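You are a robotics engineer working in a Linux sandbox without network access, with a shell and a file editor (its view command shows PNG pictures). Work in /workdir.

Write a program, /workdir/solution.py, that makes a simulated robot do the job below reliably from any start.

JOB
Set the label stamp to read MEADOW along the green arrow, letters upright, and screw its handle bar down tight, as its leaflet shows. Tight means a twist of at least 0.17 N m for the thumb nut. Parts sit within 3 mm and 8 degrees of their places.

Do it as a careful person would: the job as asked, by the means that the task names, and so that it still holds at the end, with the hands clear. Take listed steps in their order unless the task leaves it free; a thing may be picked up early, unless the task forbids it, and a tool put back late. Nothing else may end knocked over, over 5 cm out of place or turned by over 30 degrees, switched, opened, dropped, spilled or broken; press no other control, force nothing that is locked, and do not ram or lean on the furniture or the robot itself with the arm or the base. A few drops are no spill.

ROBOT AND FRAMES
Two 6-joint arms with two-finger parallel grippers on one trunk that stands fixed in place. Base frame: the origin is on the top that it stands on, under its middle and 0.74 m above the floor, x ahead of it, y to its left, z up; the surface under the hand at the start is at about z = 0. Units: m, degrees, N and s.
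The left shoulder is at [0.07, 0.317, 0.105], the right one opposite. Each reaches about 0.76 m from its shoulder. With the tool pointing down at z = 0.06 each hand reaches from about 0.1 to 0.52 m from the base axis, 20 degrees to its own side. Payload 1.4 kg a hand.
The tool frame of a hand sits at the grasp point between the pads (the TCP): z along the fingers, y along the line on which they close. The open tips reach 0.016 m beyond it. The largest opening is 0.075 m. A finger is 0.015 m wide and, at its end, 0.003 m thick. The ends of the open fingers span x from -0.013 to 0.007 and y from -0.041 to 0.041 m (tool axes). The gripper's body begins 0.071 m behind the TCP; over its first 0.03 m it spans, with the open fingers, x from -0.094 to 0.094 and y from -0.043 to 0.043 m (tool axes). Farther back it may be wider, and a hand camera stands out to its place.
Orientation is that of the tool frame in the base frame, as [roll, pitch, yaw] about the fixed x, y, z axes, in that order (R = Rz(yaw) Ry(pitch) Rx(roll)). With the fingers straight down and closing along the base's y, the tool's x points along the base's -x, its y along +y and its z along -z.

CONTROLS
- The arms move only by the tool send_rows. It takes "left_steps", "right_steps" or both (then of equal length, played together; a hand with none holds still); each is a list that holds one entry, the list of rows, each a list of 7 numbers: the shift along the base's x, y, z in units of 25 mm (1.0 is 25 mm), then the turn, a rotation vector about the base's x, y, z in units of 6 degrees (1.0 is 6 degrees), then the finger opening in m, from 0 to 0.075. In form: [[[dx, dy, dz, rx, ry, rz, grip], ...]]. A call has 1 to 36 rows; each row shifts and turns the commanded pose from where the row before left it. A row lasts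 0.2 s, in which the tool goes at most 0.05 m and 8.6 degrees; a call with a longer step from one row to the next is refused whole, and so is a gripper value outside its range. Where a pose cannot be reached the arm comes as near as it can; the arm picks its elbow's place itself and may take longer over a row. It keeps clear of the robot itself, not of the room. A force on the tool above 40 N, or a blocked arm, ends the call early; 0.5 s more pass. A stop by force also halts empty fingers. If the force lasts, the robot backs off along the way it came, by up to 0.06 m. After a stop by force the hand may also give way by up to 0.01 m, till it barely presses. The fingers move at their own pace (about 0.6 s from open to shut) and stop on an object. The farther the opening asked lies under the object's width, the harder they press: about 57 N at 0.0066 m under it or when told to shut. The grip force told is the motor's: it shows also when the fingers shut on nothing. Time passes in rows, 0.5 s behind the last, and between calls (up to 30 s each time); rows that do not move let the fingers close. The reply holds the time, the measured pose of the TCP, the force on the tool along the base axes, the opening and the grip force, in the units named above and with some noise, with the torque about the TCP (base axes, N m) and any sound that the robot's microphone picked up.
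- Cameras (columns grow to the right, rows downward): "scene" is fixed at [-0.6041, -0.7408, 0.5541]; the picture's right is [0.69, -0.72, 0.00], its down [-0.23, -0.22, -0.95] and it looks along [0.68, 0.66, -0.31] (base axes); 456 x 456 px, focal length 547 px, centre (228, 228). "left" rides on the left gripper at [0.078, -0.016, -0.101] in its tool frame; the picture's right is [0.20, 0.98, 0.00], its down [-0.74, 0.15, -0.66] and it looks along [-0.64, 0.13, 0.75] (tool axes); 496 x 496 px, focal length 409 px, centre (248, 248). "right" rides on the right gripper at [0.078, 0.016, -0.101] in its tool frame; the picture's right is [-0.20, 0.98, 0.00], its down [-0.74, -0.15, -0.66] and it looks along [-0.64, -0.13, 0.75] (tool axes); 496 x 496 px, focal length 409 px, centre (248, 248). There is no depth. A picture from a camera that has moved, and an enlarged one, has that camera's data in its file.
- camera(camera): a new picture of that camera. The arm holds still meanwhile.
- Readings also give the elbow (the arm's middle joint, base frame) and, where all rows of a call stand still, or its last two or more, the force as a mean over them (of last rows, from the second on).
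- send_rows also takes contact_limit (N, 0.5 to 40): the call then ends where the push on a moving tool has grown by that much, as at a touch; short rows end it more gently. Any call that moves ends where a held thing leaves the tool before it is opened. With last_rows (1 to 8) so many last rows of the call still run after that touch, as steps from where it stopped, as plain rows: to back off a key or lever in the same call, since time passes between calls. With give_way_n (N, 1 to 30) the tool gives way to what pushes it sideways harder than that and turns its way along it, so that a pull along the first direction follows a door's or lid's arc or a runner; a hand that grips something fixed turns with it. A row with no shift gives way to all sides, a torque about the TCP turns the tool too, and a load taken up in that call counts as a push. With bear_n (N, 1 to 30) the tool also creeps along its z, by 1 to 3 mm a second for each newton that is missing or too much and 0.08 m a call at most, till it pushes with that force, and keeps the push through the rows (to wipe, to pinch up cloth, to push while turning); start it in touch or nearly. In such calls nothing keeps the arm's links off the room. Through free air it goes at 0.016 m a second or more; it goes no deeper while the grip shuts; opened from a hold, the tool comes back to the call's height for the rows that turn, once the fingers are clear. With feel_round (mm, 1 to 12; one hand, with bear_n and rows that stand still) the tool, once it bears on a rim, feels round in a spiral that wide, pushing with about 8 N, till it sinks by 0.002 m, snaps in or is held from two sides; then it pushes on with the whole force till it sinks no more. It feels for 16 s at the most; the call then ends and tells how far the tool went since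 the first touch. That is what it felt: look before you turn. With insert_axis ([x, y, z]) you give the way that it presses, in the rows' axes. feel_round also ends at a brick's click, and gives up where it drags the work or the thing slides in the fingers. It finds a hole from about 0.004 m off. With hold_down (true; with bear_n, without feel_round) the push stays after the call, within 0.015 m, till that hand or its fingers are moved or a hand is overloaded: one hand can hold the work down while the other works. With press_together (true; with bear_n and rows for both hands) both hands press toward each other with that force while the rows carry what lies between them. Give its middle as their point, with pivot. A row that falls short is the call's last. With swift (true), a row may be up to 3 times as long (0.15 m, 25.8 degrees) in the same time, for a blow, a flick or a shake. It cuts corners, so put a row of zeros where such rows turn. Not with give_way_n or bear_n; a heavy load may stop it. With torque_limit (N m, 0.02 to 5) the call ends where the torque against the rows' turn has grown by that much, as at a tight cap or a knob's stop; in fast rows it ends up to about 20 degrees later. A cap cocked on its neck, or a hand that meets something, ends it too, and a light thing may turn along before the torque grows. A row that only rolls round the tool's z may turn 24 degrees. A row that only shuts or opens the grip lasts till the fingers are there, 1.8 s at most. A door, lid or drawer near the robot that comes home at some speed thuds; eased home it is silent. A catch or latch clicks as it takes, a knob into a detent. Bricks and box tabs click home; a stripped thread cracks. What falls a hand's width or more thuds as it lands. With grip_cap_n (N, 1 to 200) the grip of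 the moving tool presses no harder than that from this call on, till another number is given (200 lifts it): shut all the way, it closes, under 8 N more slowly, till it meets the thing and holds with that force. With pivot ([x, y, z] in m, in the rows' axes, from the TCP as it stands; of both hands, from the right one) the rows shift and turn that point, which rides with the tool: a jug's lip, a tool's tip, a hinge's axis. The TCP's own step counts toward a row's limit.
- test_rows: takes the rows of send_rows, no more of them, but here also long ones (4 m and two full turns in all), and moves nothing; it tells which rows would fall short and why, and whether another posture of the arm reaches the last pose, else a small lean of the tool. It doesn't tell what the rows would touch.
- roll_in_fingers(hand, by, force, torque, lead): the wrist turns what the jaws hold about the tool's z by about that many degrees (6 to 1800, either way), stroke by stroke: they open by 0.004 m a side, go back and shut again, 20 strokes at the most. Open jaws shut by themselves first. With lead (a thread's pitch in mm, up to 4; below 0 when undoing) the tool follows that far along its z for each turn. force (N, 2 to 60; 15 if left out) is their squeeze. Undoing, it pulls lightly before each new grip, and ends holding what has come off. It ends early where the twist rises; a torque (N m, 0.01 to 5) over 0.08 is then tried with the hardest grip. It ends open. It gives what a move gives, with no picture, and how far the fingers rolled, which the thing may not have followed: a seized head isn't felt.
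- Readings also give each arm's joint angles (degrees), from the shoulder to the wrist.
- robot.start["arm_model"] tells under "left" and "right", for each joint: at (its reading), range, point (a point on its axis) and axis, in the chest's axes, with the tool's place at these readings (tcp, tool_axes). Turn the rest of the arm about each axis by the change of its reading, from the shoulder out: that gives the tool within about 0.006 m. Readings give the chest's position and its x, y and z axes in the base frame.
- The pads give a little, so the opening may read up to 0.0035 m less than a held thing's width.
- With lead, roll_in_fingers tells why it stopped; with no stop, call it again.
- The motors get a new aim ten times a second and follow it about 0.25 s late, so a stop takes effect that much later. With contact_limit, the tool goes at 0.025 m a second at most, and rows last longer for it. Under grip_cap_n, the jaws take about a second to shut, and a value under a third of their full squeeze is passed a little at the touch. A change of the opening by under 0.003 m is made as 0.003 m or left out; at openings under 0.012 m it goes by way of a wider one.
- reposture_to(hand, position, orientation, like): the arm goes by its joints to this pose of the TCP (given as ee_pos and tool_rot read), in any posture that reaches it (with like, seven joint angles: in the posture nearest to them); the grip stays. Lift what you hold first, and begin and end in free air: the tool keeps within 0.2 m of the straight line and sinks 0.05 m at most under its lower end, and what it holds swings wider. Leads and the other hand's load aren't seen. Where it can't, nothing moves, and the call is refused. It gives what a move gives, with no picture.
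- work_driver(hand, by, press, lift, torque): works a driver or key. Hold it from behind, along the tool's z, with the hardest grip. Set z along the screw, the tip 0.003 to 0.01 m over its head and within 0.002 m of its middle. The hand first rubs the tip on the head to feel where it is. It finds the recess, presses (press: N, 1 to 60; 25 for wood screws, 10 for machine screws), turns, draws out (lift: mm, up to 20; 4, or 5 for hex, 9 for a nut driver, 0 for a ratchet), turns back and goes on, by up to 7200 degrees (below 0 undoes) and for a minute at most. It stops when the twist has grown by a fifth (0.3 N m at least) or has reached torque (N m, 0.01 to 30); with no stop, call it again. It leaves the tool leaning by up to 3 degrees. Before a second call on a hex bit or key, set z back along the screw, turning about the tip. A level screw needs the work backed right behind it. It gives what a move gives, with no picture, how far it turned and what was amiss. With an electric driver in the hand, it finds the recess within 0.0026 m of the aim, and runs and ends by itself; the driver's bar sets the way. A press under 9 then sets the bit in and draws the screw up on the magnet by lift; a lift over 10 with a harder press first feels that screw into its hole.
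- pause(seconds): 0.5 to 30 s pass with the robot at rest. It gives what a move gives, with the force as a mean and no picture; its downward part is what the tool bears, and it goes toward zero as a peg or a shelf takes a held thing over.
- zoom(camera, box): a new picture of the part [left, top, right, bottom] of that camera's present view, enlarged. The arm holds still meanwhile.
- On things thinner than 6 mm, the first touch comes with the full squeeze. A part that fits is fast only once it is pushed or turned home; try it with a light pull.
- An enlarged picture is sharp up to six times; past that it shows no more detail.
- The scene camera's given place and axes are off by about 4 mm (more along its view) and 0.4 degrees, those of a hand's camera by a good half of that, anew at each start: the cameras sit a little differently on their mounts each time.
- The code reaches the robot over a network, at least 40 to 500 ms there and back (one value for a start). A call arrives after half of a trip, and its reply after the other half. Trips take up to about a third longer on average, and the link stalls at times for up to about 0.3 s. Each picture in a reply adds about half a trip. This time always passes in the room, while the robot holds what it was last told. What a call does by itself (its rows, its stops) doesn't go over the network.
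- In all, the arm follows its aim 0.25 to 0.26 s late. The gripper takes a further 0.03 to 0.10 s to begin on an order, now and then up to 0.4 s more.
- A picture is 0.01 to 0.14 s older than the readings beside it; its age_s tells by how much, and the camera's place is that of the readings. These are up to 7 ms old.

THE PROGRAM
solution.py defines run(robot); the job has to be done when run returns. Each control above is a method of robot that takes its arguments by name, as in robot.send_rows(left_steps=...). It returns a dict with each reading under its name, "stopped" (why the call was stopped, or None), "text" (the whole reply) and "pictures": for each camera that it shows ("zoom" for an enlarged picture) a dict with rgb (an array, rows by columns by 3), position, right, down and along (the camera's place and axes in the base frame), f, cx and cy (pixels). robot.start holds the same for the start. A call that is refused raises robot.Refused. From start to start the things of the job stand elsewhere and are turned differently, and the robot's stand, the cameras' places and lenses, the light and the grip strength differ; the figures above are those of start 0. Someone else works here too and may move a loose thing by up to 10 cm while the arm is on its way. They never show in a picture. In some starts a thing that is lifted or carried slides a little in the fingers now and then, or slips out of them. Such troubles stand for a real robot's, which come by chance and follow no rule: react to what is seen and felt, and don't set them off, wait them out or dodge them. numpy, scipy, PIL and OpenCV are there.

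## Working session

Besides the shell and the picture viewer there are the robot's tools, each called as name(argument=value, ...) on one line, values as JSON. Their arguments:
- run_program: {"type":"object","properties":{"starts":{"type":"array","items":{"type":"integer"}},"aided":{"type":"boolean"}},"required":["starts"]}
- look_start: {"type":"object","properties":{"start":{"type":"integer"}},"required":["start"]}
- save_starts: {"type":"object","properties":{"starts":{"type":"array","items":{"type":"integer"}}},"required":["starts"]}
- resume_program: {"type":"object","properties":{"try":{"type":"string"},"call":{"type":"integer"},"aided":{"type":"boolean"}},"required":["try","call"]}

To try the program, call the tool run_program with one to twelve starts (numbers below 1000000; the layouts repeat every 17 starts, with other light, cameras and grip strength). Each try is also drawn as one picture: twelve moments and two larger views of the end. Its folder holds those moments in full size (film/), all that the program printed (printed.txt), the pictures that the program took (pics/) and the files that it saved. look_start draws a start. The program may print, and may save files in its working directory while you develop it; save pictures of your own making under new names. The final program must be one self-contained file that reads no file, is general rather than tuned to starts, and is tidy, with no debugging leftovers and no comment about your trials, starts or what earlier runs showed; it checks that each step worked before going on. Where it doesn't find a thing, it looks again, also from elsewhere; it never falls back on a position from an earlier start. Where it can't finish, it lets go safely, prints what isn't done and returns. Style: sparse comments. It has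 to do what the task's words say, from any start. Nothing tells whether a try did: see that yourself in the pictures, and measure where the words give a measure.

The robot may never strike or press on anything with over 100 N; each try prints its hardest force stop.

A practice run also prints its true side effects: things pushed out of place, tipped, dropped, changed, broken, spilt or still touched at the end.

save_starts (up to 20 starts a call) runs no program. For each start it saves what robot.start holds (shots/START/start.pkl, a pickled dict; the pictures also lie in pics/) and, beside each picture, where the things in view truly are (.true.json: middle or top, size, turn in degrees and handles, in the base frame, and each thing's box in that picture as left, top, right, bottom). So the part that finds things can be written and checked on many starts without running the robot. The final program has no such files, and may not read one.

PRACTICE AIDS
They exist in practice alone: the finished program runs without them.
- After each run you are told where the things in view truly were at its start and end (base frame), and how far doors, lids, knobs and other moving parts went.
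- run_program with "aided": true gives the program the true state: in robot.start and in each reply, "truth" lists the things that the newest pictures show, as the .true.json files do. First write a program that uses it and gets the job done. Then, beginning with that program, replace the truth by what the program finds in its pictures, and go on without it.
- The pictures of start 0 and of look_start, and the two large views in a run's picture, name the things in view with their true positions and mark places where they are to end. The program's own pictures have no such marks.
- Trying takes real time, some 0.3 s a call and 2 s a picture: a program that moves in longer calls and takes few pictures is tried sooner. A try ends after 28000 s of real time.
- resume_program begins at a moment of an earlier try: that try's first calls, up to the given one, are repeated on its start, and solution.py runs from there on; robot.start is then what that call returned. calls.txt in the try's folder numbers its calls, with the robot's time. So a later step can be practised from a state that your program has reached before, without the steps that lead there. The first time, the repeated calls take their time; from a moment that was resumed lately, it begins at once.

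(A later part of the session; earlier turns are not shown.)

```bash
cd /workdir && cat src/2_models.py src/3_arm.py
```

```text
# ---------------------------------------------------------------- the parts, in mm

WORD = "MEADOW"
PLATE_TOP, POCKET_PITCH, STUD_X, COLLAR_TOP, STUD_TOP = 28.0, 22.0, 85.0, 17.45, 43.2
SHANK, BLOCK_TOP, BAR_THICK, NUT_TOP = 17.55, 34.0, 12.0, 14.0
TIP = 16 * MM * EZ

# Height on the top face, height on the front face, and outlines with the ink to their left, capitals 100 high.
GLYPHS = {
    "M": (11.85, 11.3, [[0, 0, 19, 0, 18, 82, 43, 0, 58, 0, 84, 82, 83, 0, 102, 0, 102, 100, 74, 100, 51, 25, 28, 100,
                         0, 100]]),
    "E": (13.85, 11.5, [[0, 0, 82, 0, 82, 16, 21, 16, 21, 42, 74, 42, 74, 59, 21, 59, 21, 84, 79, 84, 79, 100, 0, 100]]),
    "A": (13.85, 11.5, [[0, 0, 21, 0, 30, 26, 68, 26, 77, 0, 98, 0, 61, 100, 36, 100], [34, 41, 49, 85, 63, 41]]),
    "D": (13.8, 11.5, [[0, 0, 42, 0, 66, 6, 83, 24, 89, 51, 83, 77, 65, 95, 38, 100, 0, 100],
                       [21, 16, 21, 84, 40, 84, 60, 75, 68, 51, 60, 25, 40, 16]]),
    "O": (13.8, 11.5, [[37, -1, 64, -1, 88, 12, 101, 37, 101, 63, 88, 88, 64, 101, 37, 101, 13, 88, 0, 63, 0, 37, 13, 12],
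                       [42, 15, 28, 24, 21, 41, 21, 59, 28, 76, 42, 85, 59, 85, 73, 76, 80, 59, 80, 41, 73, 24, 59, 15]]),
    "W": (10.25, 9.9, [[26, 0, 51, 0, 68, 79, 86, 0, 111, 0, 137, 100, 116, 100, 98, 20, 80, 100, 56, 100, 39, 20, 21,
                        100, 0, 100]]),
}


def block_shape(letter):
    s = Shape(Solid(corners((-10, 10), (-12, 12), (SHANK, BLOCK_TOP))),
              Solid(corners((-8.15, 8.15), (-8.15, 8.15), (2.8, SHANK)), rect(-6.8, 6.8, -6.8, 6.8, 0)))
    for z in (SHANK, BLOCK_TOP - 0.1):
        s.loop(rect(-9.9, 9.9, -11.9, 11.9, z), 2, trim=1.5)
    s.loop(rect(-8.15, 8.15, -8.15, 8.15, 2.8), 2, weight=0.5)
    for x, y, _ in rect(-1, 1, -1, 1, 0):
        s.line((9.8 * x, 11.8 * y, SHANK), (9.8 * x, 11.8 * y, BLOCK_TOP), 2, trim=1.5)
        s.line((8.1 * x, 8.1 * y, 2.8), (8.1 * x, 8.1 * y, SHANK), 2)
    ink = -BRIGHT if letter == "E" else BRIGHT
    top, front, outlines = GLYPHS[letter]
    middle = np.array([max(outlines[0][::2]) / 2, 50])
    for outline in outlines:
        u, v = (np.reshape(outline, (-1, 2)) - middle).T / 100
        s.loop(np.c_[u * top, 2.35 + v * top, 0 * u + BLOCK_TOP], 2, colour=ink, facing=EZ)
        s.loop(np.c_[u * front, 0 * u - 12, 25.7 + v * front], 2, colour=ink, facing=-EY)
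    s.loop(rect(-6.9, 6.9, -9.3, -7.3, BLOCK_TOP), 1.2, colour=ink, facing=EZ)
    return s


def nut_shape():
    s = Shape(Solid(ring(12, 3.9, n=32), ring(12, NUT_TOP, n=32)), Solid(ring(7.55, 0, n=32), ring(7.55, 3.9, n=32)))
    s.circle(11.9, NUT_TOP - 0.1, n=44)
    s.circle(11.9, 3.9, n=44)
    s.circle(7.55, 0, n=24)
    s.circle(3.2, NUT_TOP, n=18, colour=-BRIGHT, facing=EZ)
    s.circle(3.2, 0, n=18, colour=BRIGHT, facing=-EZ)
    s.line((0, 0, 3.9), (0, 0, NUT_TOP), 1.5, radius=12)
    s.line((0, 0, 0), (0, 0, 3.9), 1.5, radius=7.55)
    return s


def bar_shape():
    s = Shape(Solid(corners((-100, 100), (-15, 15), (0, BAR_THICK - 1))), Solid(ring(11.2, BAR_THICK), ring(8, 34)),
              Solid(ring(9, 34, n=24), ring(14.9, 41, n=24), ring(14.9, 56, n=24), ring(8, 64, n=24)))
    s.loop(rect(-99.8, 99.8, -14.8, 14.8, BAR_THICK - 0.3), 4, facing=EZ)
    s.loop(rect(-99.8, 99.8, -14.8, 14.8, 0.3), 4)
    for x, y, _ in rect(-99.8, 99.8, -14.8, 14.8, 0):
        s.line((x, y, 0), (x, y, BAR_THICK), 3)
    for x in (-STUD_X, STUD_X):
        s.circle(3.5, BAR_THICK - 1, x, 16, colour=-BRIGHT, facing=EZ)
    s.circle(11.2, BAR_THICK, n=24)
    s.line((0, 0, 41), (0, 0, 56), 2, radius=14.9)
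    s.line((0, 0, 23), (0, 0, 30), 2, radius=8)
    return s


def frame_shape():
    studs = [Solid(ring(r, 0, x), ring(r, z, x)) for x in (-STUD_X, STUD_X) for r, z in ((7, COLLAR_TOP), (2.9, STUD_TOP))]
    s = Shape(Solid(corners((-112, 112), (-34, 34), (-PLATE_TOP, -2))),
              Solid(corners((-132, 132), (-12, 12), (-PLATE_TOP, -20))), *studs)
    s.loop(rect(-100, 100, -22, 22, 0), 4, colour=BRIGHT, facing=EZ)
    for i in range(len(WORD)):
        x = (i - 2.5) * POCKET_PITCH
        rim = rect(x - 8.35, x + 8.35, -8.35, 8.35, -1.2)
        for k in range(4):
            s.line(rim[k - 1], rim[k], 3, trim=2, colour=-BRIGHT, weight=0.3 if k % 2 else 1.0, facing=EZ)
    s.loop([(55.35, -20.65, 0), (63.9, -16.5, 0), (55.35, -12.35, 0)], 1.5, colour=GREEN, facing=EZ)
    s.line((-64, -17.46, 0), (54, -17.46, 0), 5, colour=GREEN, facing=EZ)
    s.line((54, -15.54, 0), (-64, -15.54, 0), 5, colour=GREEN, facing=EZ)
    for x in (-STUD_X, STUD_X):
        s.line((x, 0, 0), (x, 0, COLLAR_TOP), 3, radius=6.95)
        s.line((x, 0, COLLAR_TOP), (x, 0, STUD_TOP - 1), 3, radius=2.9)
        s.circle(6.95, COLLAR_TOP, x, 20, weight=0.5)
        s.circle(6.95, 0, x, 20, weight=0.5)
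        s.circle(1.85, STUD_TOP, x, 8, weight=0.5)
    return s


def holder_shape():
    s = Shape(Solid(corners((-78, 78), (-58, 58), (0, 18))))
    s.loop(rect(-78, 78, -58, 58, 18), 5, facing=EZ)
    s.loop(rect(-78, 78, -58, 58, 0), 5)
    return s


def leaflet_shape():
    """The origin lies in the middle of the sheet's foot; it leans back along y."""
    return Shape(*[Solid(corners((-212, 212), (y, 193), (0, 2 * y + 15))) for y in range(0, 132, 8)])


def fingers_shape(opening):
    s = Shape()
    profile = ((2.15, 15), (4.94, 0), (6.51, -10), (10.32, -20), (18.81, -40))
    for side in (-1, 1):
        y = opening / MM / 2
        for (y0, z0), (y1, z1) in zip(profile, profile[1:]):
            s.line((7.29, side * (y + y0), z0), (7.29, side * (y + y1), z1), 1.5, trim=0.3)
        s.line((-5.7, side * (y - 0.58), 13), (-35.45, side * (y + 0.91), -20), 1.5)
        s.line((5, side * y, 16), (-3, side * y, 16), 1.5)
        s.line((6.29, side * (y + 0.6), 16), (6.29, side * (y + 2), 16), 0.3, trim=0, weight=2)
    return s


def gripper_solids(opening):
    y = opening / MM / 2
    finger = np.r_[corners((-5, 7.3), (y, y + 2), (16,)), corners((-94, 7.3), (y, y + 25), (-62,))]
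    return [Solid(finger), Solid(finger * [1, -1, 1]), Solid(corners((-94, 12), (-60, 60), (-95, -62)))]


def gripper_points(opening, camera):
    """Points on the fingers and points on the rest of the hand, in the tool's frame."""
    y, fingers = opening / MM / 2, []
    for z in (16, 10, 4, -4, -14, -26, -40, -55):
        thick = np.interp(-z, (-16, 10, 55), (2, 6.5, 23))
        back = np.interp(-z, (-16, 0, 62), (-6, -20, -90))
        for x in np.linspace(back, 7.3, int((7.3 - back) / 10) + 2):
            fingers += [(x, side * (y + t), z) for side in (-1, 1) for t in (0, thick)]
    half = max(43, y + 23)
    body = np.r_[corners(np.linspace(-94, 10, 6), np.linspace(-half, half, 6), (-62,)),
                 corners((-94, -42, 10), (-half, 0, half), (-95,)), ring(35, -140, -44, 8), ring(45, -200, -44, 8),
                 corners((-14, 14), (-14, 14), (-18, 8)) + camera / MM, np.linspace((10, 0, -105), camera / MM, 4)]
    return np.array(fingers) * MM, body * MM


# ---------------------------------------------------------------- what is known about arms and things

class Belief:
    """A Kalman filter over the errors of both arms and the poses of the things."""

    def __init__(self):
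        self.x, self.P = np.zeros(0), np.zeros((0, 0))

    def add(self, sigma):
        part = slice(len(self.x), len(self.x) + len(sigma))
        self.x, self.P = np.pad(self.x, (0, len(sigma))), np.pad(self.P, (0, len(sigma)))
        self.fade(part, 0, sigma)
        return part

    def fade(self, part, keep, sigma):
        self.x[part] *= keep
        self.P[part] *= keep
        self.P[:, part] *= keep
        self.P[part, part] += np.diag(np.square(sigma))

    def expect(self, arm, thing):
        """The thing's pose in the arm's camera, and how that depends on the state."""
        X = inv(arm.camera()) @ thing.pose
        H = np.zeros((6, len(self.x)))
        for i in np.r_[arm.part, thing.part]:
            self.x[i] += 1e-5
            H[:, i] = gap(X, inv(arm.camera()) @ thing.pose) / 1e-5
            self.x[i] -= 1e-5
        return X, H

    def surprise(self, arm, thing, seen, noise):
        X, H = self.expect(arm, thing)
        e = gap(X, seen)
        return e @ np.linalg.solve(H @ self.P @ H.T + noise, e)

    def update(self, arm, thing, seen, noise):
        before = self.x.copy()
        for _ in range(2):
            X, H = self.expect(arm, thing)
            K = np.linalg.solve(H @ self.P @ H.T + noise, H @ self.P).T
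            self.x = before + K @ (gap(X, seen) + H @ (self.x - before))
        A = np.eye(len(self.x)) - K @ H
        self.P = A @ self.P @ A.T + K @ noise @ K.T


class Thing:
    def __init__(self, belief, name, kind, shape):
        self.belief, self.name, self.kind, self.shape = belief, name, kind, shape
        self.part, self.home, self.seated = belief.add(np.ones(6)), None, False
        self.points = np.vstack([solid.points for solid in shape.solids])
        self.middle = (self.points.min(0) + self.points.max(0)) / 2
        self.radius = norm(self.points - self.middle).max()

    @property
    def known(self):
        return self.home is not None

    @property
    def pose(self):
        d = self.belief.x[self.part]
        return pose(rot(d[3:]) @ self.home[:3, :3], self.home[:3, 3] + d[:3])

    @property
    def centre(self):
        return carry(self.pose, self.middle)

    def put(self, X, across, turn, height=0.2 * MM, tilt=0.1):
        self.home = X
        self.belief.fade(self.part, 0, [across, across, height, tilt * DEG, tilt * DEG, turn * DEG])

    def flat(self, X):
        """The nearest pose in which the thing rests on the table."""
        k = np.abs(X[2, :3]).argmax()
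        up = X[:3, k] * np.sign(X[2, k])
        lean = np.cross(up, EZ)
        X = about(carry(X, self.middle), rot(lean * np.arccos(min(up[2], 1)) / (norm(lean) + 1e-12))) @ X
        return shift(z=-carry(X, self.points)[:, 2].min()) @ X


# ---------------------------------------------------------------- one arm with its hand and camera

class Arm:
    # Joint offsets, sag, play and passing errors in degrees; then the base's pose and the hand's turn.
    DOUBT = np.r_[1.0, 1.5, 1.5, 2.0, 2.0, 2.0, 0, 0.7, 0.7, 0.5, 0.5, 0, 0.15, 0.05, 0.05, 0.1, 0.1, 0.1,
                  [2 * MM] * 3, [0.2 * DEG] * 3, [0.25 * DEG] * 3, [0.15] * 6]
    WIDE = 0.075

    def __init__(self, robot, hand, belief):
        self.robot, self.hand, self.belief = robot, hand, belief
        self.chain, self.part = Chain(robot.start, hand), belief.add(self.DOUBT)
        self.side = np.sign(self.chain.base[1])
        # How far each joint trails its aim when it moves up and when it moves down.
        self.lag = np.array([[0.42, 1.2, 0.85, 0.65, 0.85, 0.8], [-0.42, -1.45, -1.1, -0.65, -0.85, -0.8]])
        self.q, self.aim, self.slack, self.trim = None, None, np.zeros(6), np.zeros((2, 6))
        self.opening, self.load, self.hold = self.WIDE, None, None
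        self.note(robot.start)
        self.mount = inv(self.chain.fk(self.q)) @ View(robot.start["pictures"][hand]).told

    def note(self, reply):
        R = Rotation.from_euler("xyz", reply[self.hand + "_tool_rot"], degrees=True).as_matrix()
        self.width = reply[self.hand + "_grip_width"]
        self.moved_to(self.chain.ik(pose(R, reply[self.hand + "_ee_pos"])))
        return reply

    def moved_to(self, q):
        if self.q is not None:
            self.slack = np.clip(self.slack + (q - self.q) / 0.3, -1, 1)
            keep = np.exp(-norm(q - self.q) / 30)
            passing = slice(self.part.stop - 6, self.part.stop)
            self.belief.fade(passing, keep, self.DOUBT[-6:] * np.sqrt(1 - keep ** 2))
        self.q = q

    def bend(self, q):
        x = self.belief.x[self.part]
        upper, fore, tool = np.moveaxis(np.cumsum(q[..., 1:4], -1), -1, 0) * DEG
        weight = np.stack([0 * tool, np.sin(upper) + 0.6 * np.cos(fore), np.cos(fore), np.sin(tool),
                           np.sin(q[..., 4] * DEG), 0 * tool], -1)
        return x[:6] + x[6:12] * weight + x[12:18] * self.slack + x[27:]

    def ends(self):
        x = self.belief.x[self.part]
        return shift(*x[18:21]) @ about(self.chain.base, rot(x[21:24])), pose(rot(x[24:27]))

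    def tool(self, q=None):
        """Where the tool truly is at these readings."""
        q = self.q if q is None else q
        base, hand = self.ends()
        return base @ self.chain.fk(q + self.bend(q)) @ hand

    def joints(self, T):
        base, hand = self.ends()
        q = self.chain.ik(inv(base) @ T @ inv(hand))
        return q - self.bend(q - self.bend(q))

    def camera(self):
        return self.tool() @ self.mount

    def see(self, box=None):
        if box is None:
            return View(self.robot.camera(camera=self.hand)["pictures"][self.hand])
        return View(self.robot.zoom(camera=self.hand, box=box)["pictures"]["zoom"])

    def find_mount(self):
        """Places the camera on the hand by the outline of the open fingers."""
        view, shape, told = self.see(), fingers_shape(self.width), inv(self.mount)
        X = pose(told[:3, :3], slide(view, shape, [told], 22)[0][1][:3, 3])
        fit = Fit([view], shape, X, told, np.diag([3 * MM] * 3 + [0.1 * DEG] * 3) ** 2, (10, 6, 4, 3, 2))
        if fit.share > 0.75:
            self.mount = inv(fit.X)
        return fit.share > 0.75

    def take_aim(self):
        """Makes the commanded pose known again after the robot has stopped or moved by itself."""
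        self.aim = np.clip(self.q, self.chain.low + 1, self.chain.high - 1)
        T = self.chain.fk(self.aim)
        angles = Rotation.from_matrix(T[:3, :3]).as_euler("xyz", degrees=True)
        self.note(self.robot.reposture_to(hand=self.hand, position=T[:3, 3].tolist(), orientation=angles.tolist()))

    def send(self, aims, **options):
        if self.aim is None:
            self.take_aim()
        rows, A = [], self.chain.fk(self.aim)
        for aim in aims:
            self.aim = np.clip(aim, self.chain.low + 0.3, self.chain.high - 0.3)
            B = self.chain.fk(self.aim)
            step = np.r_[(B - A)[:3, 3] / 0.025, unrot(B[:3, :3] @ A[:3, :3].T) / DEG / 6]
            n = int(max(norm(step[:3]) / 1.9, norm(step[3:]) / 1.4)) + 1
            rows += [(step / n).tolist() + [self.opening]] * n
            A = B
        for i in range(0, len(rows), 36):
            reply = self.note(self.robot.send_rows(**{self.hand + "_steps": [rows[i:i + 36]]}, **options))
            if reply["stopped"]:
                self.aim = None
                raise Setback(f"the {self.hand} arm stopped: {reply['stopped']}")

    def follow(self, path, pace=0.04, press=False):
        """Goes along a path of joint angles, aiming ahead of each joint by its friction."""
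        path = np.vstack([self.q, path])
        steps = [apart(self.chain.fk(a), self.chain.fk(b)) for a, b in zip(path, path[1:])]
        cost = np.c_[np.array(steps) / [pace, 200 * pace], np.abs(np.diff(path, axis=0)) / (200 * pace)].max(1)
        cost = np.r_[0, np.cumsum(cost + 1e-6)]
        t = np.linspace(0, 1, int(1.4 * cost[-1]) + 2)[1:]
        t = cost[-1] * (t - 0.4 * np.sin(2 * np.pi * t) / (2 * np.pi))
        aims, at, way = [], self.q, np.zeros(6)
        for q in np.array([np.interp(t, cost, column) for column in path.T]).T:
            moves = np.abs(q - at) > 0.04
            way, at = np.where(moves, np.sign(q - at), way), np.where(moves, q, at)
            aims.append(at + (way > 0) * self.lag[0] + (way < 0) * self.lag[1])
        far = np.abs(path[-1] - self.q) > 1.0
        self.send(aims + [aims[-1]] * 2 + ([] if press else [path[-1]]))
        if not press:
            short = np.clip(path[-1] - self.q, -0.5, 0.5)
            self.lag += 0.15 * short * far * np.array([way > 0, way < 0])

    def line(self, T, start=None):
        A = self.tool() if start is None else start
        turn, (length, angle) = unrot(T[:3, :3] @ A[:3, :3].T), apart(A, T)
        t = np.linspace(0, 1, int(max(length / 0.005, angle / 3)) + 2)[1:]
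        path = self.joints(np.array([pose(rot(turn * u) @ A[:3, :3], A[:3, 3] + u * (T - A)[:3, 3]) for u in t]))
        if self.chain.margin(path).min() < -1:
            raise Setback(f"the {self.hand} arm cannot reach")
        return path

    def rise(self, T, height):
        """A path straight up from T, leaning the tool outward only as far as the wrist needs."""
        axis = np.cross(T[:3, 3] - self.chain.base, EZ)
        leans = np.array([about(T[:3, 3], rot(axis / norm(axis) * a * DEG)) @ T for a in np.arange(0, 50, 0.5)])
        path = []
        for z in np.linspace(0, height, int(height / 0.008) + 2)[1:]:
            q = self.joints(shift(z=z) @ leans)
            margin = np.minimum(self.chain.margin(q), 2.5)
            if margin.max() < 0:
                break
            path.append(q[margin.argmax()])
        return path or [self.joints(T)]

    def miss(self, T, point, q):
        now = self.tool(q)
        return np.r_[carry(T, point) - carry(now, point), unrot(T[:3, :3] @ now[:3, :3].T)]

    def settle(self, T, point, within, above=0.0, tries=7):
        """Fine moves till the point of the tool is on its place in T, or will be once the shoulder sinks by `above`.

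        The shoulder and the elbow stick and jump, so they are only used for larger errors. True if nothing had to move.
        """
        for attempt in range(tries):
            e = self.miss(T, point, self.q)
            J = np.array([e - self.miss(T, point, self.q + d) for d in np.eye(6) * 0.1]).T / 0.1
            sink = e[2] / J[2, 1]
            coarse = abs(e[2] + above) > 2.5 * MM
            if above:
                e = self.miss(T, point, self.q + np.eye(6)[1] * sink)
            coarse |= norm(e[3:5]) > 2.2 * DEG
            if not coarse and norm(e[:2]) < within and abs(e[5]) < 0.5 * DEG + within / 0.1:
                return attempt == 0
            if coarse:
                dq = self.joints(T) - self.q + np.eye(6)[1] * above / J[2, 1]
            else:
                weight = np.array([1 / MM, 1 / MM, 0.2 / MM, 0.15 / DEG, 0.15 / DEG, 1 / DEG])
                A = np.vstack([J * weight[:, None], np.diag([0.1, 0.01 if above else 99, 99, 0.1, 0.1, 0.1])])
                dq = np.linalg.lstsq(A, np.r_[e * weight, np.zeros(6)], rcond=None)[0] * [1, 0, 0, 1, 1, 1]
            if self.chain.margin(self.q + dq) < -1:
                raise Setback(f"the {self.hand} arm cannot reach")
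            self.inch(dq)
        return False

    def inch(self, dq):
        """A short move. What a joint fell short by, or went too far, is added to its next one."""
        goal, way = self.q + dq, np.array([dq > 0.03, dq < -0.03])
        aim = goal + ((self.lag + self.trim) * way).sum(0)
        self.send([aim] * 3 + [goal + (self.lag + self.trim).mean(0)])
        short = goal - self.q
        stuck = np.abs(short) > 0.7 * np.abs(dq)
        self.trim = np.clip(self.trim + way * (0.6 * np.clip(short, -0.4, 0.4) + 0.04 * stuck * np.sign(dq)), -0.6, 0.6)

    def grip(self, opening, **options):
        self.opening = float(opening)
        self.send([self.q if self.aim is None else self.aim] * 2, **options)
```

```bash
cd /workdir && cat src/4_plan.py src/5_world.py src/6_find.py
```

```text
# ---------------------------------------------------------------- grasps and room

class Grasps:
    """Tool poses in a part's frame: the jaws close along a level axis, about which the tool leans."""

    def __init__(self, headings, leans, tip_at, width, final, force, slides=(0,)):
        options = [(h, a, s) for h in headings for a in leans for s in slides]
        self.poses = []
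        for heading, lean, aside in options:
            R = rz(heading) @ ry(-lean) @ DOWN
            self.poses.append(pose(R, tip_at(R[:, 2], lean) * MM + R[:, 0] * aside * MM - R @ TIP))
        self.poses, self.force = np.array(self.poses), force
        self.width = np.array([width(h) for h, a, s in options]) * MM
        self.cost = np.array([0.2 * abs(s) for h, a, s in options])
        self.final = np.array([final(h, a, s) for h, a, s in options])


GRASPS = {
    "block": Grasps((0, 90, 180, 270), range(-180, 180, 10), lambda z, a: 25.8 * EZ + 2 * z, lambda h: 20 if h % 180 else 24,
                    lambda h, a, s: h % 180 == 0 and -10 <= a <= 30 and (s > 0) == (h == 180 and a < 20), 30, (0, 3)),
    "bar": Grasps(range(0, 360, 15), range(0, 40, 10), lambda z, a: 48 * EZ + 9 * z, lambda h: 30,
                  lambda h, a, s: 60 <= h % 180 <= 120, 45),
    "nut": Grasps(range(0, 360, 15), range(-180, 180, 10), lambda z, a: 9 * EZ + (5 - 2.5 * norm(z[:2])) * z,
                  lambda h: 24, lambda h, a, s: a == 0, 30),
}
PLAY = 0.018


class Ground:
    """Heights of all that stands on the table, as they are and grown sideways by a few margins."""
    CELL, CORNER, SIZE = 0.002, np.array([-0.3, -0.9]), np.array([650, 900])

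    def __init__(self, bodies):
        height = np.zeros(self.SIZE, np.float32)
        for P in sorted(bodies, key=lambda P: P[:, 2].max()):
            outline = cv2.convexHull(np.int32((P[:, 1::-1] - self.CORNER[::-1]) / self.CELL * 16))
            cv2.fillConvexPoly(height, outline, float(P[:, 2].max()), shift=4)
        self.grown = {m: cv2.dilate(height, cv2.getStructuringElement(cv2.MORPH_ELLIPSE, (m + 1, m + 1)))
                      for m in (2, 6, 10, 20)}

    def room(self, T, points, margin):
        """For each pose in T, the least height of the points over the grown ground."""
        P = np.float32(points) @ np.float32(T[..., :3, :3]).swapaxes(-1, -2) + np.float32(T[..., None, :3, 3])
        cell = np.clip(np.int32((P[..., :2] - np.float32(self.CORNER)) / self.CELL + 0.5), 0, self.SIZE - 1)
        return (P[..., 2] - self.grown[margin][cell[..., 0], cell[..., 1]]).min(-1)

    def hand_cost(self, T, opening, camera):
        fingers, body = gripper_points(opening, camera)
        tight = (self.room(T, fingers, 2) > 1 * MM) & (self.room(T, body, 6) > 4 * MM)
        cost = 3.0 * (self.room(T, fingers, 6) < 1 * MM) + 4.0 * (self.room(T, body, 10) < 8 * MM)
        return np.where(tight, cost + 1.5 * (self.room(T, body, 20) < 15 * MM), np.inf)


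def grasp_costs(arms, grasps, poses, ground, lift):
    """What each grasp costs with the part at each pose: an array by pose, arm and grasp; inf where it is impossible."""
    up = poses[:, 2, :3] @ grasps.poses[:, :3, 1:3].transpose(2, 1, 0)
    i, k = np.nonzero((np.abs(up[0]) < 0.2) & (up[1] < -0.5))
    T = poses[i] @ grasps.poses[k]
    lean = np.arccos(np.clip(-T[:, 2, 2], -1, 1)) / DEG
    costs = np.full((len(poses), len(arms), len(grasps.poses)), np.inf)
    for a, arm in enumerate(arms):
        q = arm.joints(T)
        margin = np.minimum(arm.chain.margin(q), arm.chain.margin(arm.joints(shift(z=lift) @ T)))
        for width in np.unique(grasps.width):
            ok = np.flatnonzero((margin > 2.5) & (grasps.width[k] == width))
            for part in np.array_split(ok, len(ok) // 2000 + 1):
                cost = ground.hand_cost(T[part], width + PLAY, arm.mount[:3, 3])
                cost += (lean[part] / 18) ** 2 + 4 / margin[part] + np.maximum(q[part, 1] - 55, 0) / 15
                costs[i[part], a, k[part]] = cost + grasps.cost[k[part]]
    return costs


# ---------------------------------------------------------------- looking and moving among the things

class Bench:
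    def __init__(self, robot):
        self.robot, self.belief = robot, Belief()
        self.arms = [Arm(robot, hand, self.belief) for hand in ("left", "right")]
        self.frame = Thing(self.belief, "frame", "frame", frame_shape())
        self.holder = Thing(self.belief, "letter holder", "holder", holder_shape())
        self.leaflet = Thing(self.belief, "leaflet", "leaflet", leaflet_shape())
        self.blocks = [Thing(self.belief, "letter " + c, "block", block_shape(c)) for c in WORD]
        self.bar = Thing(self.belief, "handle bar", "bar", bar_shape())
        self.nuts = [Thing(self.belief, "thumb nut", "nut", nut_shape()) for _ in range(2)]
        self.parts = [*self.blocks, self.bar, *self.nuts]
        self.things = [self.frame, self.holder, self.leaflet, *self.parts]

    def standing(self, *but):
        return [t for t in self.things if t.known and t not in but and all(t is not arm.load for arm in self.arms)]

    def ground(self, *but):
        bodies = [carry(t.pose, solid.points) for t in self.standing(*but) for solid in t.shape.solids]
        bodies += [ring(r, z) * MM for r, z in ((47, 45), (36, 85), (20, 600))]
        bodies += [ring(38, 400) * MM + arm.chain.base for arm in self.arms]
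        return Ground(bodies)

    def screen(self, arm, views, thing=None, centre=None):
        """Tells the views what may hide the thing."""
        camera, tool = inv(arm.camera()), inv(arm.mount)
        blockers = [(solid, tool, 1.5 * MM) for solid in gripper_solids(arm.width)]
        if arm.load and arm.load is not thing:
            blockers += [(solid, tool @ arm.hold, 1.5 * MM) for solid in arm.load.shape.solids]
        for other in self.standing(thing, self.leaflet) if centre is not None else ():
            if norm(other.centre - centre) < other.radius + thing.radius + 0.06:
                blockers += [(solid, camera @ other.pose, 0.7 * MM) for solid in other.shape.solids]
        for view in views:
            view.blockers = blockers

    def close_up(self, arm, view, P, radius):
        """An enlarged picture of a ball round the point P in the camera."""
        half = np.clip(view.f * radius / P[2], 42, view.size.min() / 2)
        u, v = np.clip(view.project(P), half, view.size - half)
        return arm.see([int(u - half), int(v - half), int(u + half), int(v + half)])

    def sight(self, arm, thing, views, drift=0.0):
        """Finds the thing near where it is thought to be, and learns from it. It may have shifted by `drift`."""
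        self.screen(arm, views, thing, thing.centre)
        X, H = self.belief.expect(arm, thing)
        loose = H[:, thing.part] * drift * np.array([1, 1, 0, 0, 0, 0.5 / thing.radius])
        spread = H @ self.belief.P @ H.T * 4 + loose @ loose.T + np.diag([0.5 * MM] * 3 + [0.3 * DEG] * 3) ** 2
        reach = 3 + 1.5 * np.sqrt(np.linalg.eigvalsh(spread[:3, :3])[-1]) * views[0].f / carry(X, thing.middle)[2]
        doubt = min(np.sqrt(spread[3:, 3:].trace()) / DEG, 30) if thing.kind != "nut" else 0
        step = 0.1 / thing.radius
        upright, middle = X[:3, :3] @ thing.pose[2, :3], carry(X, thing.middle)
        turns = np.arange(-(doubt // step), doubt // step + 1) * step * DEG
        starts = slide(views[0], thing.shape, [about(middle, rot(upright * a)) @ X for a in turns], reach)
        fits = [Fit(views, thing.shape, Y, X, spread) for Y in [X] + [Y for _, Y in starts[:2]]]
        return self.learn(arm, thing, max(fits, key=lambda fit: fit.share), drift > 0)

    def learn(self, arm, thing, fit, may_move):
        if fit.share < 0.68 or fit.count < 30:
            return False
        noise = np.linalg.inv(fit.info + np.diag([1 / 0.05] * 3 + [1.0] * 3) ** 2)
        seen = nudge(fit.X, noise @ fit.pull)
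        if may_move and self.belief.surprise(arm, thing, seen, noise) > 22:
            thing.put(thing.flat(arm.camera() @ fit.X), 0.02, 10)
        if self.belief.surprise(arm, thing, seen, noise) > 60:
            return False
        self.belief.update(arm, thing, seen, noise)
        return True

    def check_hold(self, arm, view=None):
        """Measures how the load sits in the fingers."""
        thing, view = arm.load, view or arm.see()
        if arm.width < 0.012:
            self.dropped(arm)
        X = inv(arm.mount) @ arm.hold
        views = [view] if thing.kind == "bar" else [self.close_up(arm, view, carry(X, thing.middle), thing.radius + 0.012)]
        self.screen(arm, views, thing)
        across = arm.hold[1, :3]
        spread = np.zeros((6, 6))
        spread[:3, :3] = (5 * MM) ** 2 * (np.eye(3) - 0.97 * np.outer(across, across))
        spread[3:, 3:] = (3 * DEG) ** 2 * (np.eye(3) + 8 * np.outer(across, across))
        fits = [Fit(views, thing.shape, X, X, spread, (9, 6, 4, 3, 2, 2))]
        if fits[0].share < 0.85:
            swings = [inv(arm.mount) @ about(TIP / 2, ry(a)) @ arm.hold for a in range(-40, 41, 5)]
            starts = slide(views[0], thing.shape, swings, 0.012 * views[0].f / 0.13)
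            fits += [Fit(views, thing.shape, Y, Y, spread, (9, 6, 4, 3, 2, 2)) for _, Y in starts[:4]]
        fit = max(fits, key=lambda fit: fit.share)
        if fit.share < 0.6:
            raise Setback(f"cannot see how the {thing.name} is held")
        arm.hold = arm.mount @ fit.X

    def dropped(self, arm):
        thing = arm.load
        thing.last, thing.home, arm.load = carry(arm.tool() @ arm.hold, thing.middle), None, None
        raise Setback(f"the {thing.name} slipped out")

    def swept(self, arm):
        points = list(gripper_points(arm.width if arm.load else max(arm.width, arm.opening), arm.mount[:3, 3]))
        if arm.load:
            P = arm.load.points
            points += [carry(arm.hold, P * [u, 1, 1]) for u in np.linspace(0, 1, 1 + int(arm.load.radius / 0.012))]
        return np.vstack(points)

    def travel(self, arm, T, final_pace=0.015):
        """Goes up, across and down to the tool pose T."""
        ground, points, here = self.ground(), self.swept(arm), arm.tool()
        for level in (0.10, 0.135, 0.17):
            up, down = (arm.rise(A, max(level - carry(A, points)[:, 2].min(), 0.001)) for A in (here, T))
            tucked = [np.r_[q[0], 0, -5, -5, 0, q[5]] for q in (up[-1], down[-1])]
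            for via in ([], tucked):
                stops = [up[-1], *via, down[-1]]
                across = np.vstack([np.linspace(a, b, int(np.abs(b - a).max() / 2) + 2) for a, b in zip(stops, stops[1:])])
                poses = np.array([arm.tool(q) for q in across])
                room = np.minimum(ground.room(poses, points, 20), ground.room(poses, points, 2) - 0.01)
                low = min(carry(A, points)[:, 2].min() for A in poses)
                if room.min() > min(0.008, room[0] - 0.002, room[-1] - 0.002) and low > 0.09:
                    arm.follow([*up, *across, *down[::-1], arm.joints(T)])
                    return
        raise Setback(f"no free way for the {arm.hand} arm")

    def park(self, arm):
        q = np.array([55 * arm.side, 0, -5, -5, 0, 0])
        if np.abs(arm.q - q).max() > 5:
            self.travel(arm, arm.tool(q))

    def use(self, arm):
        for other in self.arms:
            if other is not arm:
                self.park(other)


class Finder(Bench):
    def __init__(self, robot):
        super().__init__(robot)
        self.shunned = {}

    def bare(self, xy):
        return np.ones(len(xy), bool)

    def find(self, thing):
        if not thing.known:
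            raise Setback("lost")
```

```bash
cd /workdir && cat src/7_job.py
```

```text
# ---------------------------------------------------------------- the job

class Job(Finder):
    def spots(self, ground):
        """Free places on the table between the arms, spread out."""
        grid = np.array([shift(x, y) for x in np.arange(0.14, 0.47, 0.01) for y in np.arange(-0.3, 0.301, 0.01)])
        free = ground.room(grid, np.r_[ring(0.015, 0, n=6), ring(0.03, 0, n=10)], 6) > -1 * MM
        grid = grid[free & self.bare(grid[:, :2, 3]), :3, 3]
        spots = []
        for p in sorted(grid, key=lambda p: max(norm(p - arm.chain.base) for arm in self.arms)):
            if all(norm(p - s) > 0.045 + 0.3 * abs(p[1]) for s in spots):
                spots.append(p)
        return spots[:24]

    def plan(self, thing, goals, lift):
        """The arm and grasp to pick the thing with, and where it goes: a goal, or a stop on the table for a new grasp."""
        grasps, ground = GRASPS[thing.kind], self.ground(thing)
        here = grasp_costs(self.arms, grasps, thing.pose[None], ground, 0.012)[0] + self.shunned.get(thing, 0)
        there = grasp_costs(self.arms, grasps, goals, self.ground(thing, *self.blocks), lift)
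        there[:, :, ~grasps.final] = np.inf
        direct = here + 1.5 * there.min(0)
        stops, onward = np.zeros((0, 4, 4)), np.full((1, *here.shape), np.inf)
        if direct.min() > 9:
            rests = [thing.flat(thing.pose)]
            if thing.pose[2, 2] < 0.7:
                rests += [thing.flat(rests[0] @ pose(R)) for R in (rx(90), rx(-90), ry(90), ry(-90), rx(180))]
            rests = [shift(*-carry(X, thing.middle)[:2]) @ X for X in rests]
            turns = range(0, 360, 90 if thing.kind == "nut" and len(rests) == 1 else 30)
            stops = np.array([pose(rz(a), p) @ X for p in self.spots(ground) for a in turns for X in rests])
            outline = np.vstack([thing.points * [u, 1, 1] for u in np.linspace(0, 1, 9)])
            stops = stops[ground.room(stops, outline, 10) > -1 * MM]
            costs = grasp_costs(self.arms, grasps, stops, ground, 0.012)
            to_go = 1.5 * there.min(0)
            for _ in range(4):
                onward = costs + 6 + (costs + to_go).min((1, 2), keepdims=True)
                to_go = np.minimum(to_go, onward.min(0))
        total = np.minimum(direct, here + onward.min(0))
        a, k = np.unravel_index(total.argmin(), total.shape)
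        if np.isinf(total[a, k]):
            raise Setback(f"no grasp brings the {thing.name} to its place")
        if total[a, k] == direct[a, k]:
            return self.arms[a], k, there[:, a, k].argmin(), None
        return self.arms[a], k, None, stops[onward[:, a, k].argmin()]

    def confirm(self, arm, thing, planned):
        view = arm.see()
        if not self.sight(arm, thing, [view], 0.012):
            thing.last, thing.home = thing.centre, None
            raise Setback(f"the {thing.name} is not where it was")
        distance, angle = apart(planned, thing.pose)
        if distance > 0.012 or angle > 8:
            raise Setback(f"the {thing.name} has moved")

    def pick(self, arm, thing, k):
        grasps, planned = GRASPS[thing.kind], thing.pose
        grasp, width = grasps.poses[k], grasps.width[k]
        self.use(arm)
        arm.opening = width + PLAY
        self.travel(arm, arm.tool(arm.rise(planned @ grasp, 0.04)[-1]))
        self.confirm(arm, thing, planned)
        T = thing.pose @ grasp
        arm.follow([*arm.rise(T, 0.025)[::-1], arm.joints(T)], 0.012)
        self.confirm(arm, thing, planned)
        arm.settle(thing.pose @ grasp, TIP / 2, 0.9 * MM)
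        arm.grip(0, grip_cap_n=grasps.force)
        if not width - 0.006 < arm.width < width + 0.004:
            arm.grip(width + PLAY)
            raise Setback(f"missed the {thing.name}")
        arm.load, arm.hold, thing.seated = thing, inv(arm.tool()) @ thing.pose, False
        arm.hold[1, 3] -= carry(arm.hold, thing.middle)[1]
        arm.follow(arm.rise(arm.tool(), 0.03), 0.012)
        self.check_hold(arm)

    def release(self, arm, height=0.035):
        thing = arm.load
        thing.put(arm.tool() @ arm.hold, 3 * MM, 4, 2 * MM, 3)
        arm.load = None
        arm.grip(arm.width + 0.016)
        arm.follow(arm.rise(arm.tool(), height), 0.012)

    def set_down(self, arm, X):
        thing = arm.load
        self.travel(arm, arm.tool(arm.rise(X @ inv(arm.hold), 0.03)[-1]))
        self.check_hold(arm)
        T = X @ inv(arm.hold)
        arm.follow([*arm.rise(T, 0.02)[::-1], *arm.line(shift(z=-3 * MM) @ T, T)], 0.006, press=True)
        self.release(arm)
        thing.put(thing.flat(thing.pose), 3 * MM, 4)
        self.confirm(arm, thing, thing.pose)

    def fetch(self, thing, places, lift):
        """Gets the thing into a hand in a grasp that reaches one of the places, given in the frame."""
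        for _ in range(6):
            self.find(thing)
            arm, k, goal, stop = self.plan(thing, self.frame.pose @ places, lift)
            self.pick(arm, thing, k)
            if stop is None:
                return arm, places[goal]
            self.set_down(arm, stop)
        raise Setback(f"found no good grasp of the {thing.name}")

    def line_up(self, arm, entry, clear, within):
        """Holds the load just over its entry pose, given in the frame, so that the shoulder alone lowers it there."""
        def target():
            return self.frame.pose @ entry @ inv(arm.hold)

        self.travel(arm, arm.tool(arm.rise(target(), clear)[-1]))
        for attempt in range(5):
            view = arm.see()
            self.check_hold(arm, view)
            if not self.sight(arm, self.frame, [view]):
                raise Setback("cannot make out the frame")
            if attempt == 0:
                arm.follow(arm.line(shift(z=5 * MM) @ target()), 0.008)
            if arm.settle(target(), arm.hold[:3, 3], within * (1 + attempt / 4), 5 * MM) and attempt:
                break
        return target()

    def push(self, arm, T, depth):
        """Lowers the load from over its entry at T by depth and presses it home; gives how far short it stays."""
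        point, home = arm.hold[:3, 3], shift(z=-depth) @ T
        q = arm.q.copy()
        while arm.miss(T, point, q)[2] < min(3 * MM, depth):
            q[1] += 0.05
        path = [q, *arm.line(shift(z=-8 * MM) @ home, arm.tool(q))]
        arm.follow(path, 0.004, press=True)
        for size in (0.8, 1.5, 2.2):
            if -arm.miss(home, point, arm.q)[2] < 2 * MM:
                break
            aim, turn = arm.aim, np.linspace(0, 4 * np.pi, 17)
            arm.send([aim + size * np.array([0, 0.4, 0, np.sin(a), np.cos(a), 2 * np.sin(a / 2)]) for a in turn] + [aim])
        return -arm.miss(home, point, arm.q)[2]

    def insert(self, thing, places, depth, clear):
        arm, place = self.fetch(thing, places, depth + 0.008)
        for attempt in range(3):
            T = self.line_up(arm, shift(z=depth) @ place, clear, 0.5 * MM)
            if self.push(arm, T, depth) < 4 * MM:
                break
            arm.follow(arm.rise(arm.tool(), 0.025), 0.008)
        self.release(arm, 0.03)
        thing.put(self.frame.pose @ place, 1 * MM, 2, 2 * MM, 2)
        thing.seated = self.sight(arm, thing, [arm.see()]) and apart(thing.pose, self.frame.pose @ place)[0] < 2 * MM

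    def set_letter(self, i):
        place = shift((i - 2.5) * POCKET_PITCH * MM, 0, -SHANK * MM)
        self.insert(self.blocks[i], place[None], SHANK * MM, 0.022)

    def set_bar(self):
        places = np.array([pose(rz(a), COLLAR_TOP * MM * EZ) for a in (0, 180)])
        self.insert(self.bar, places, (STUD_TOP - COLLAR_TOP) * MM, 0.015)
```

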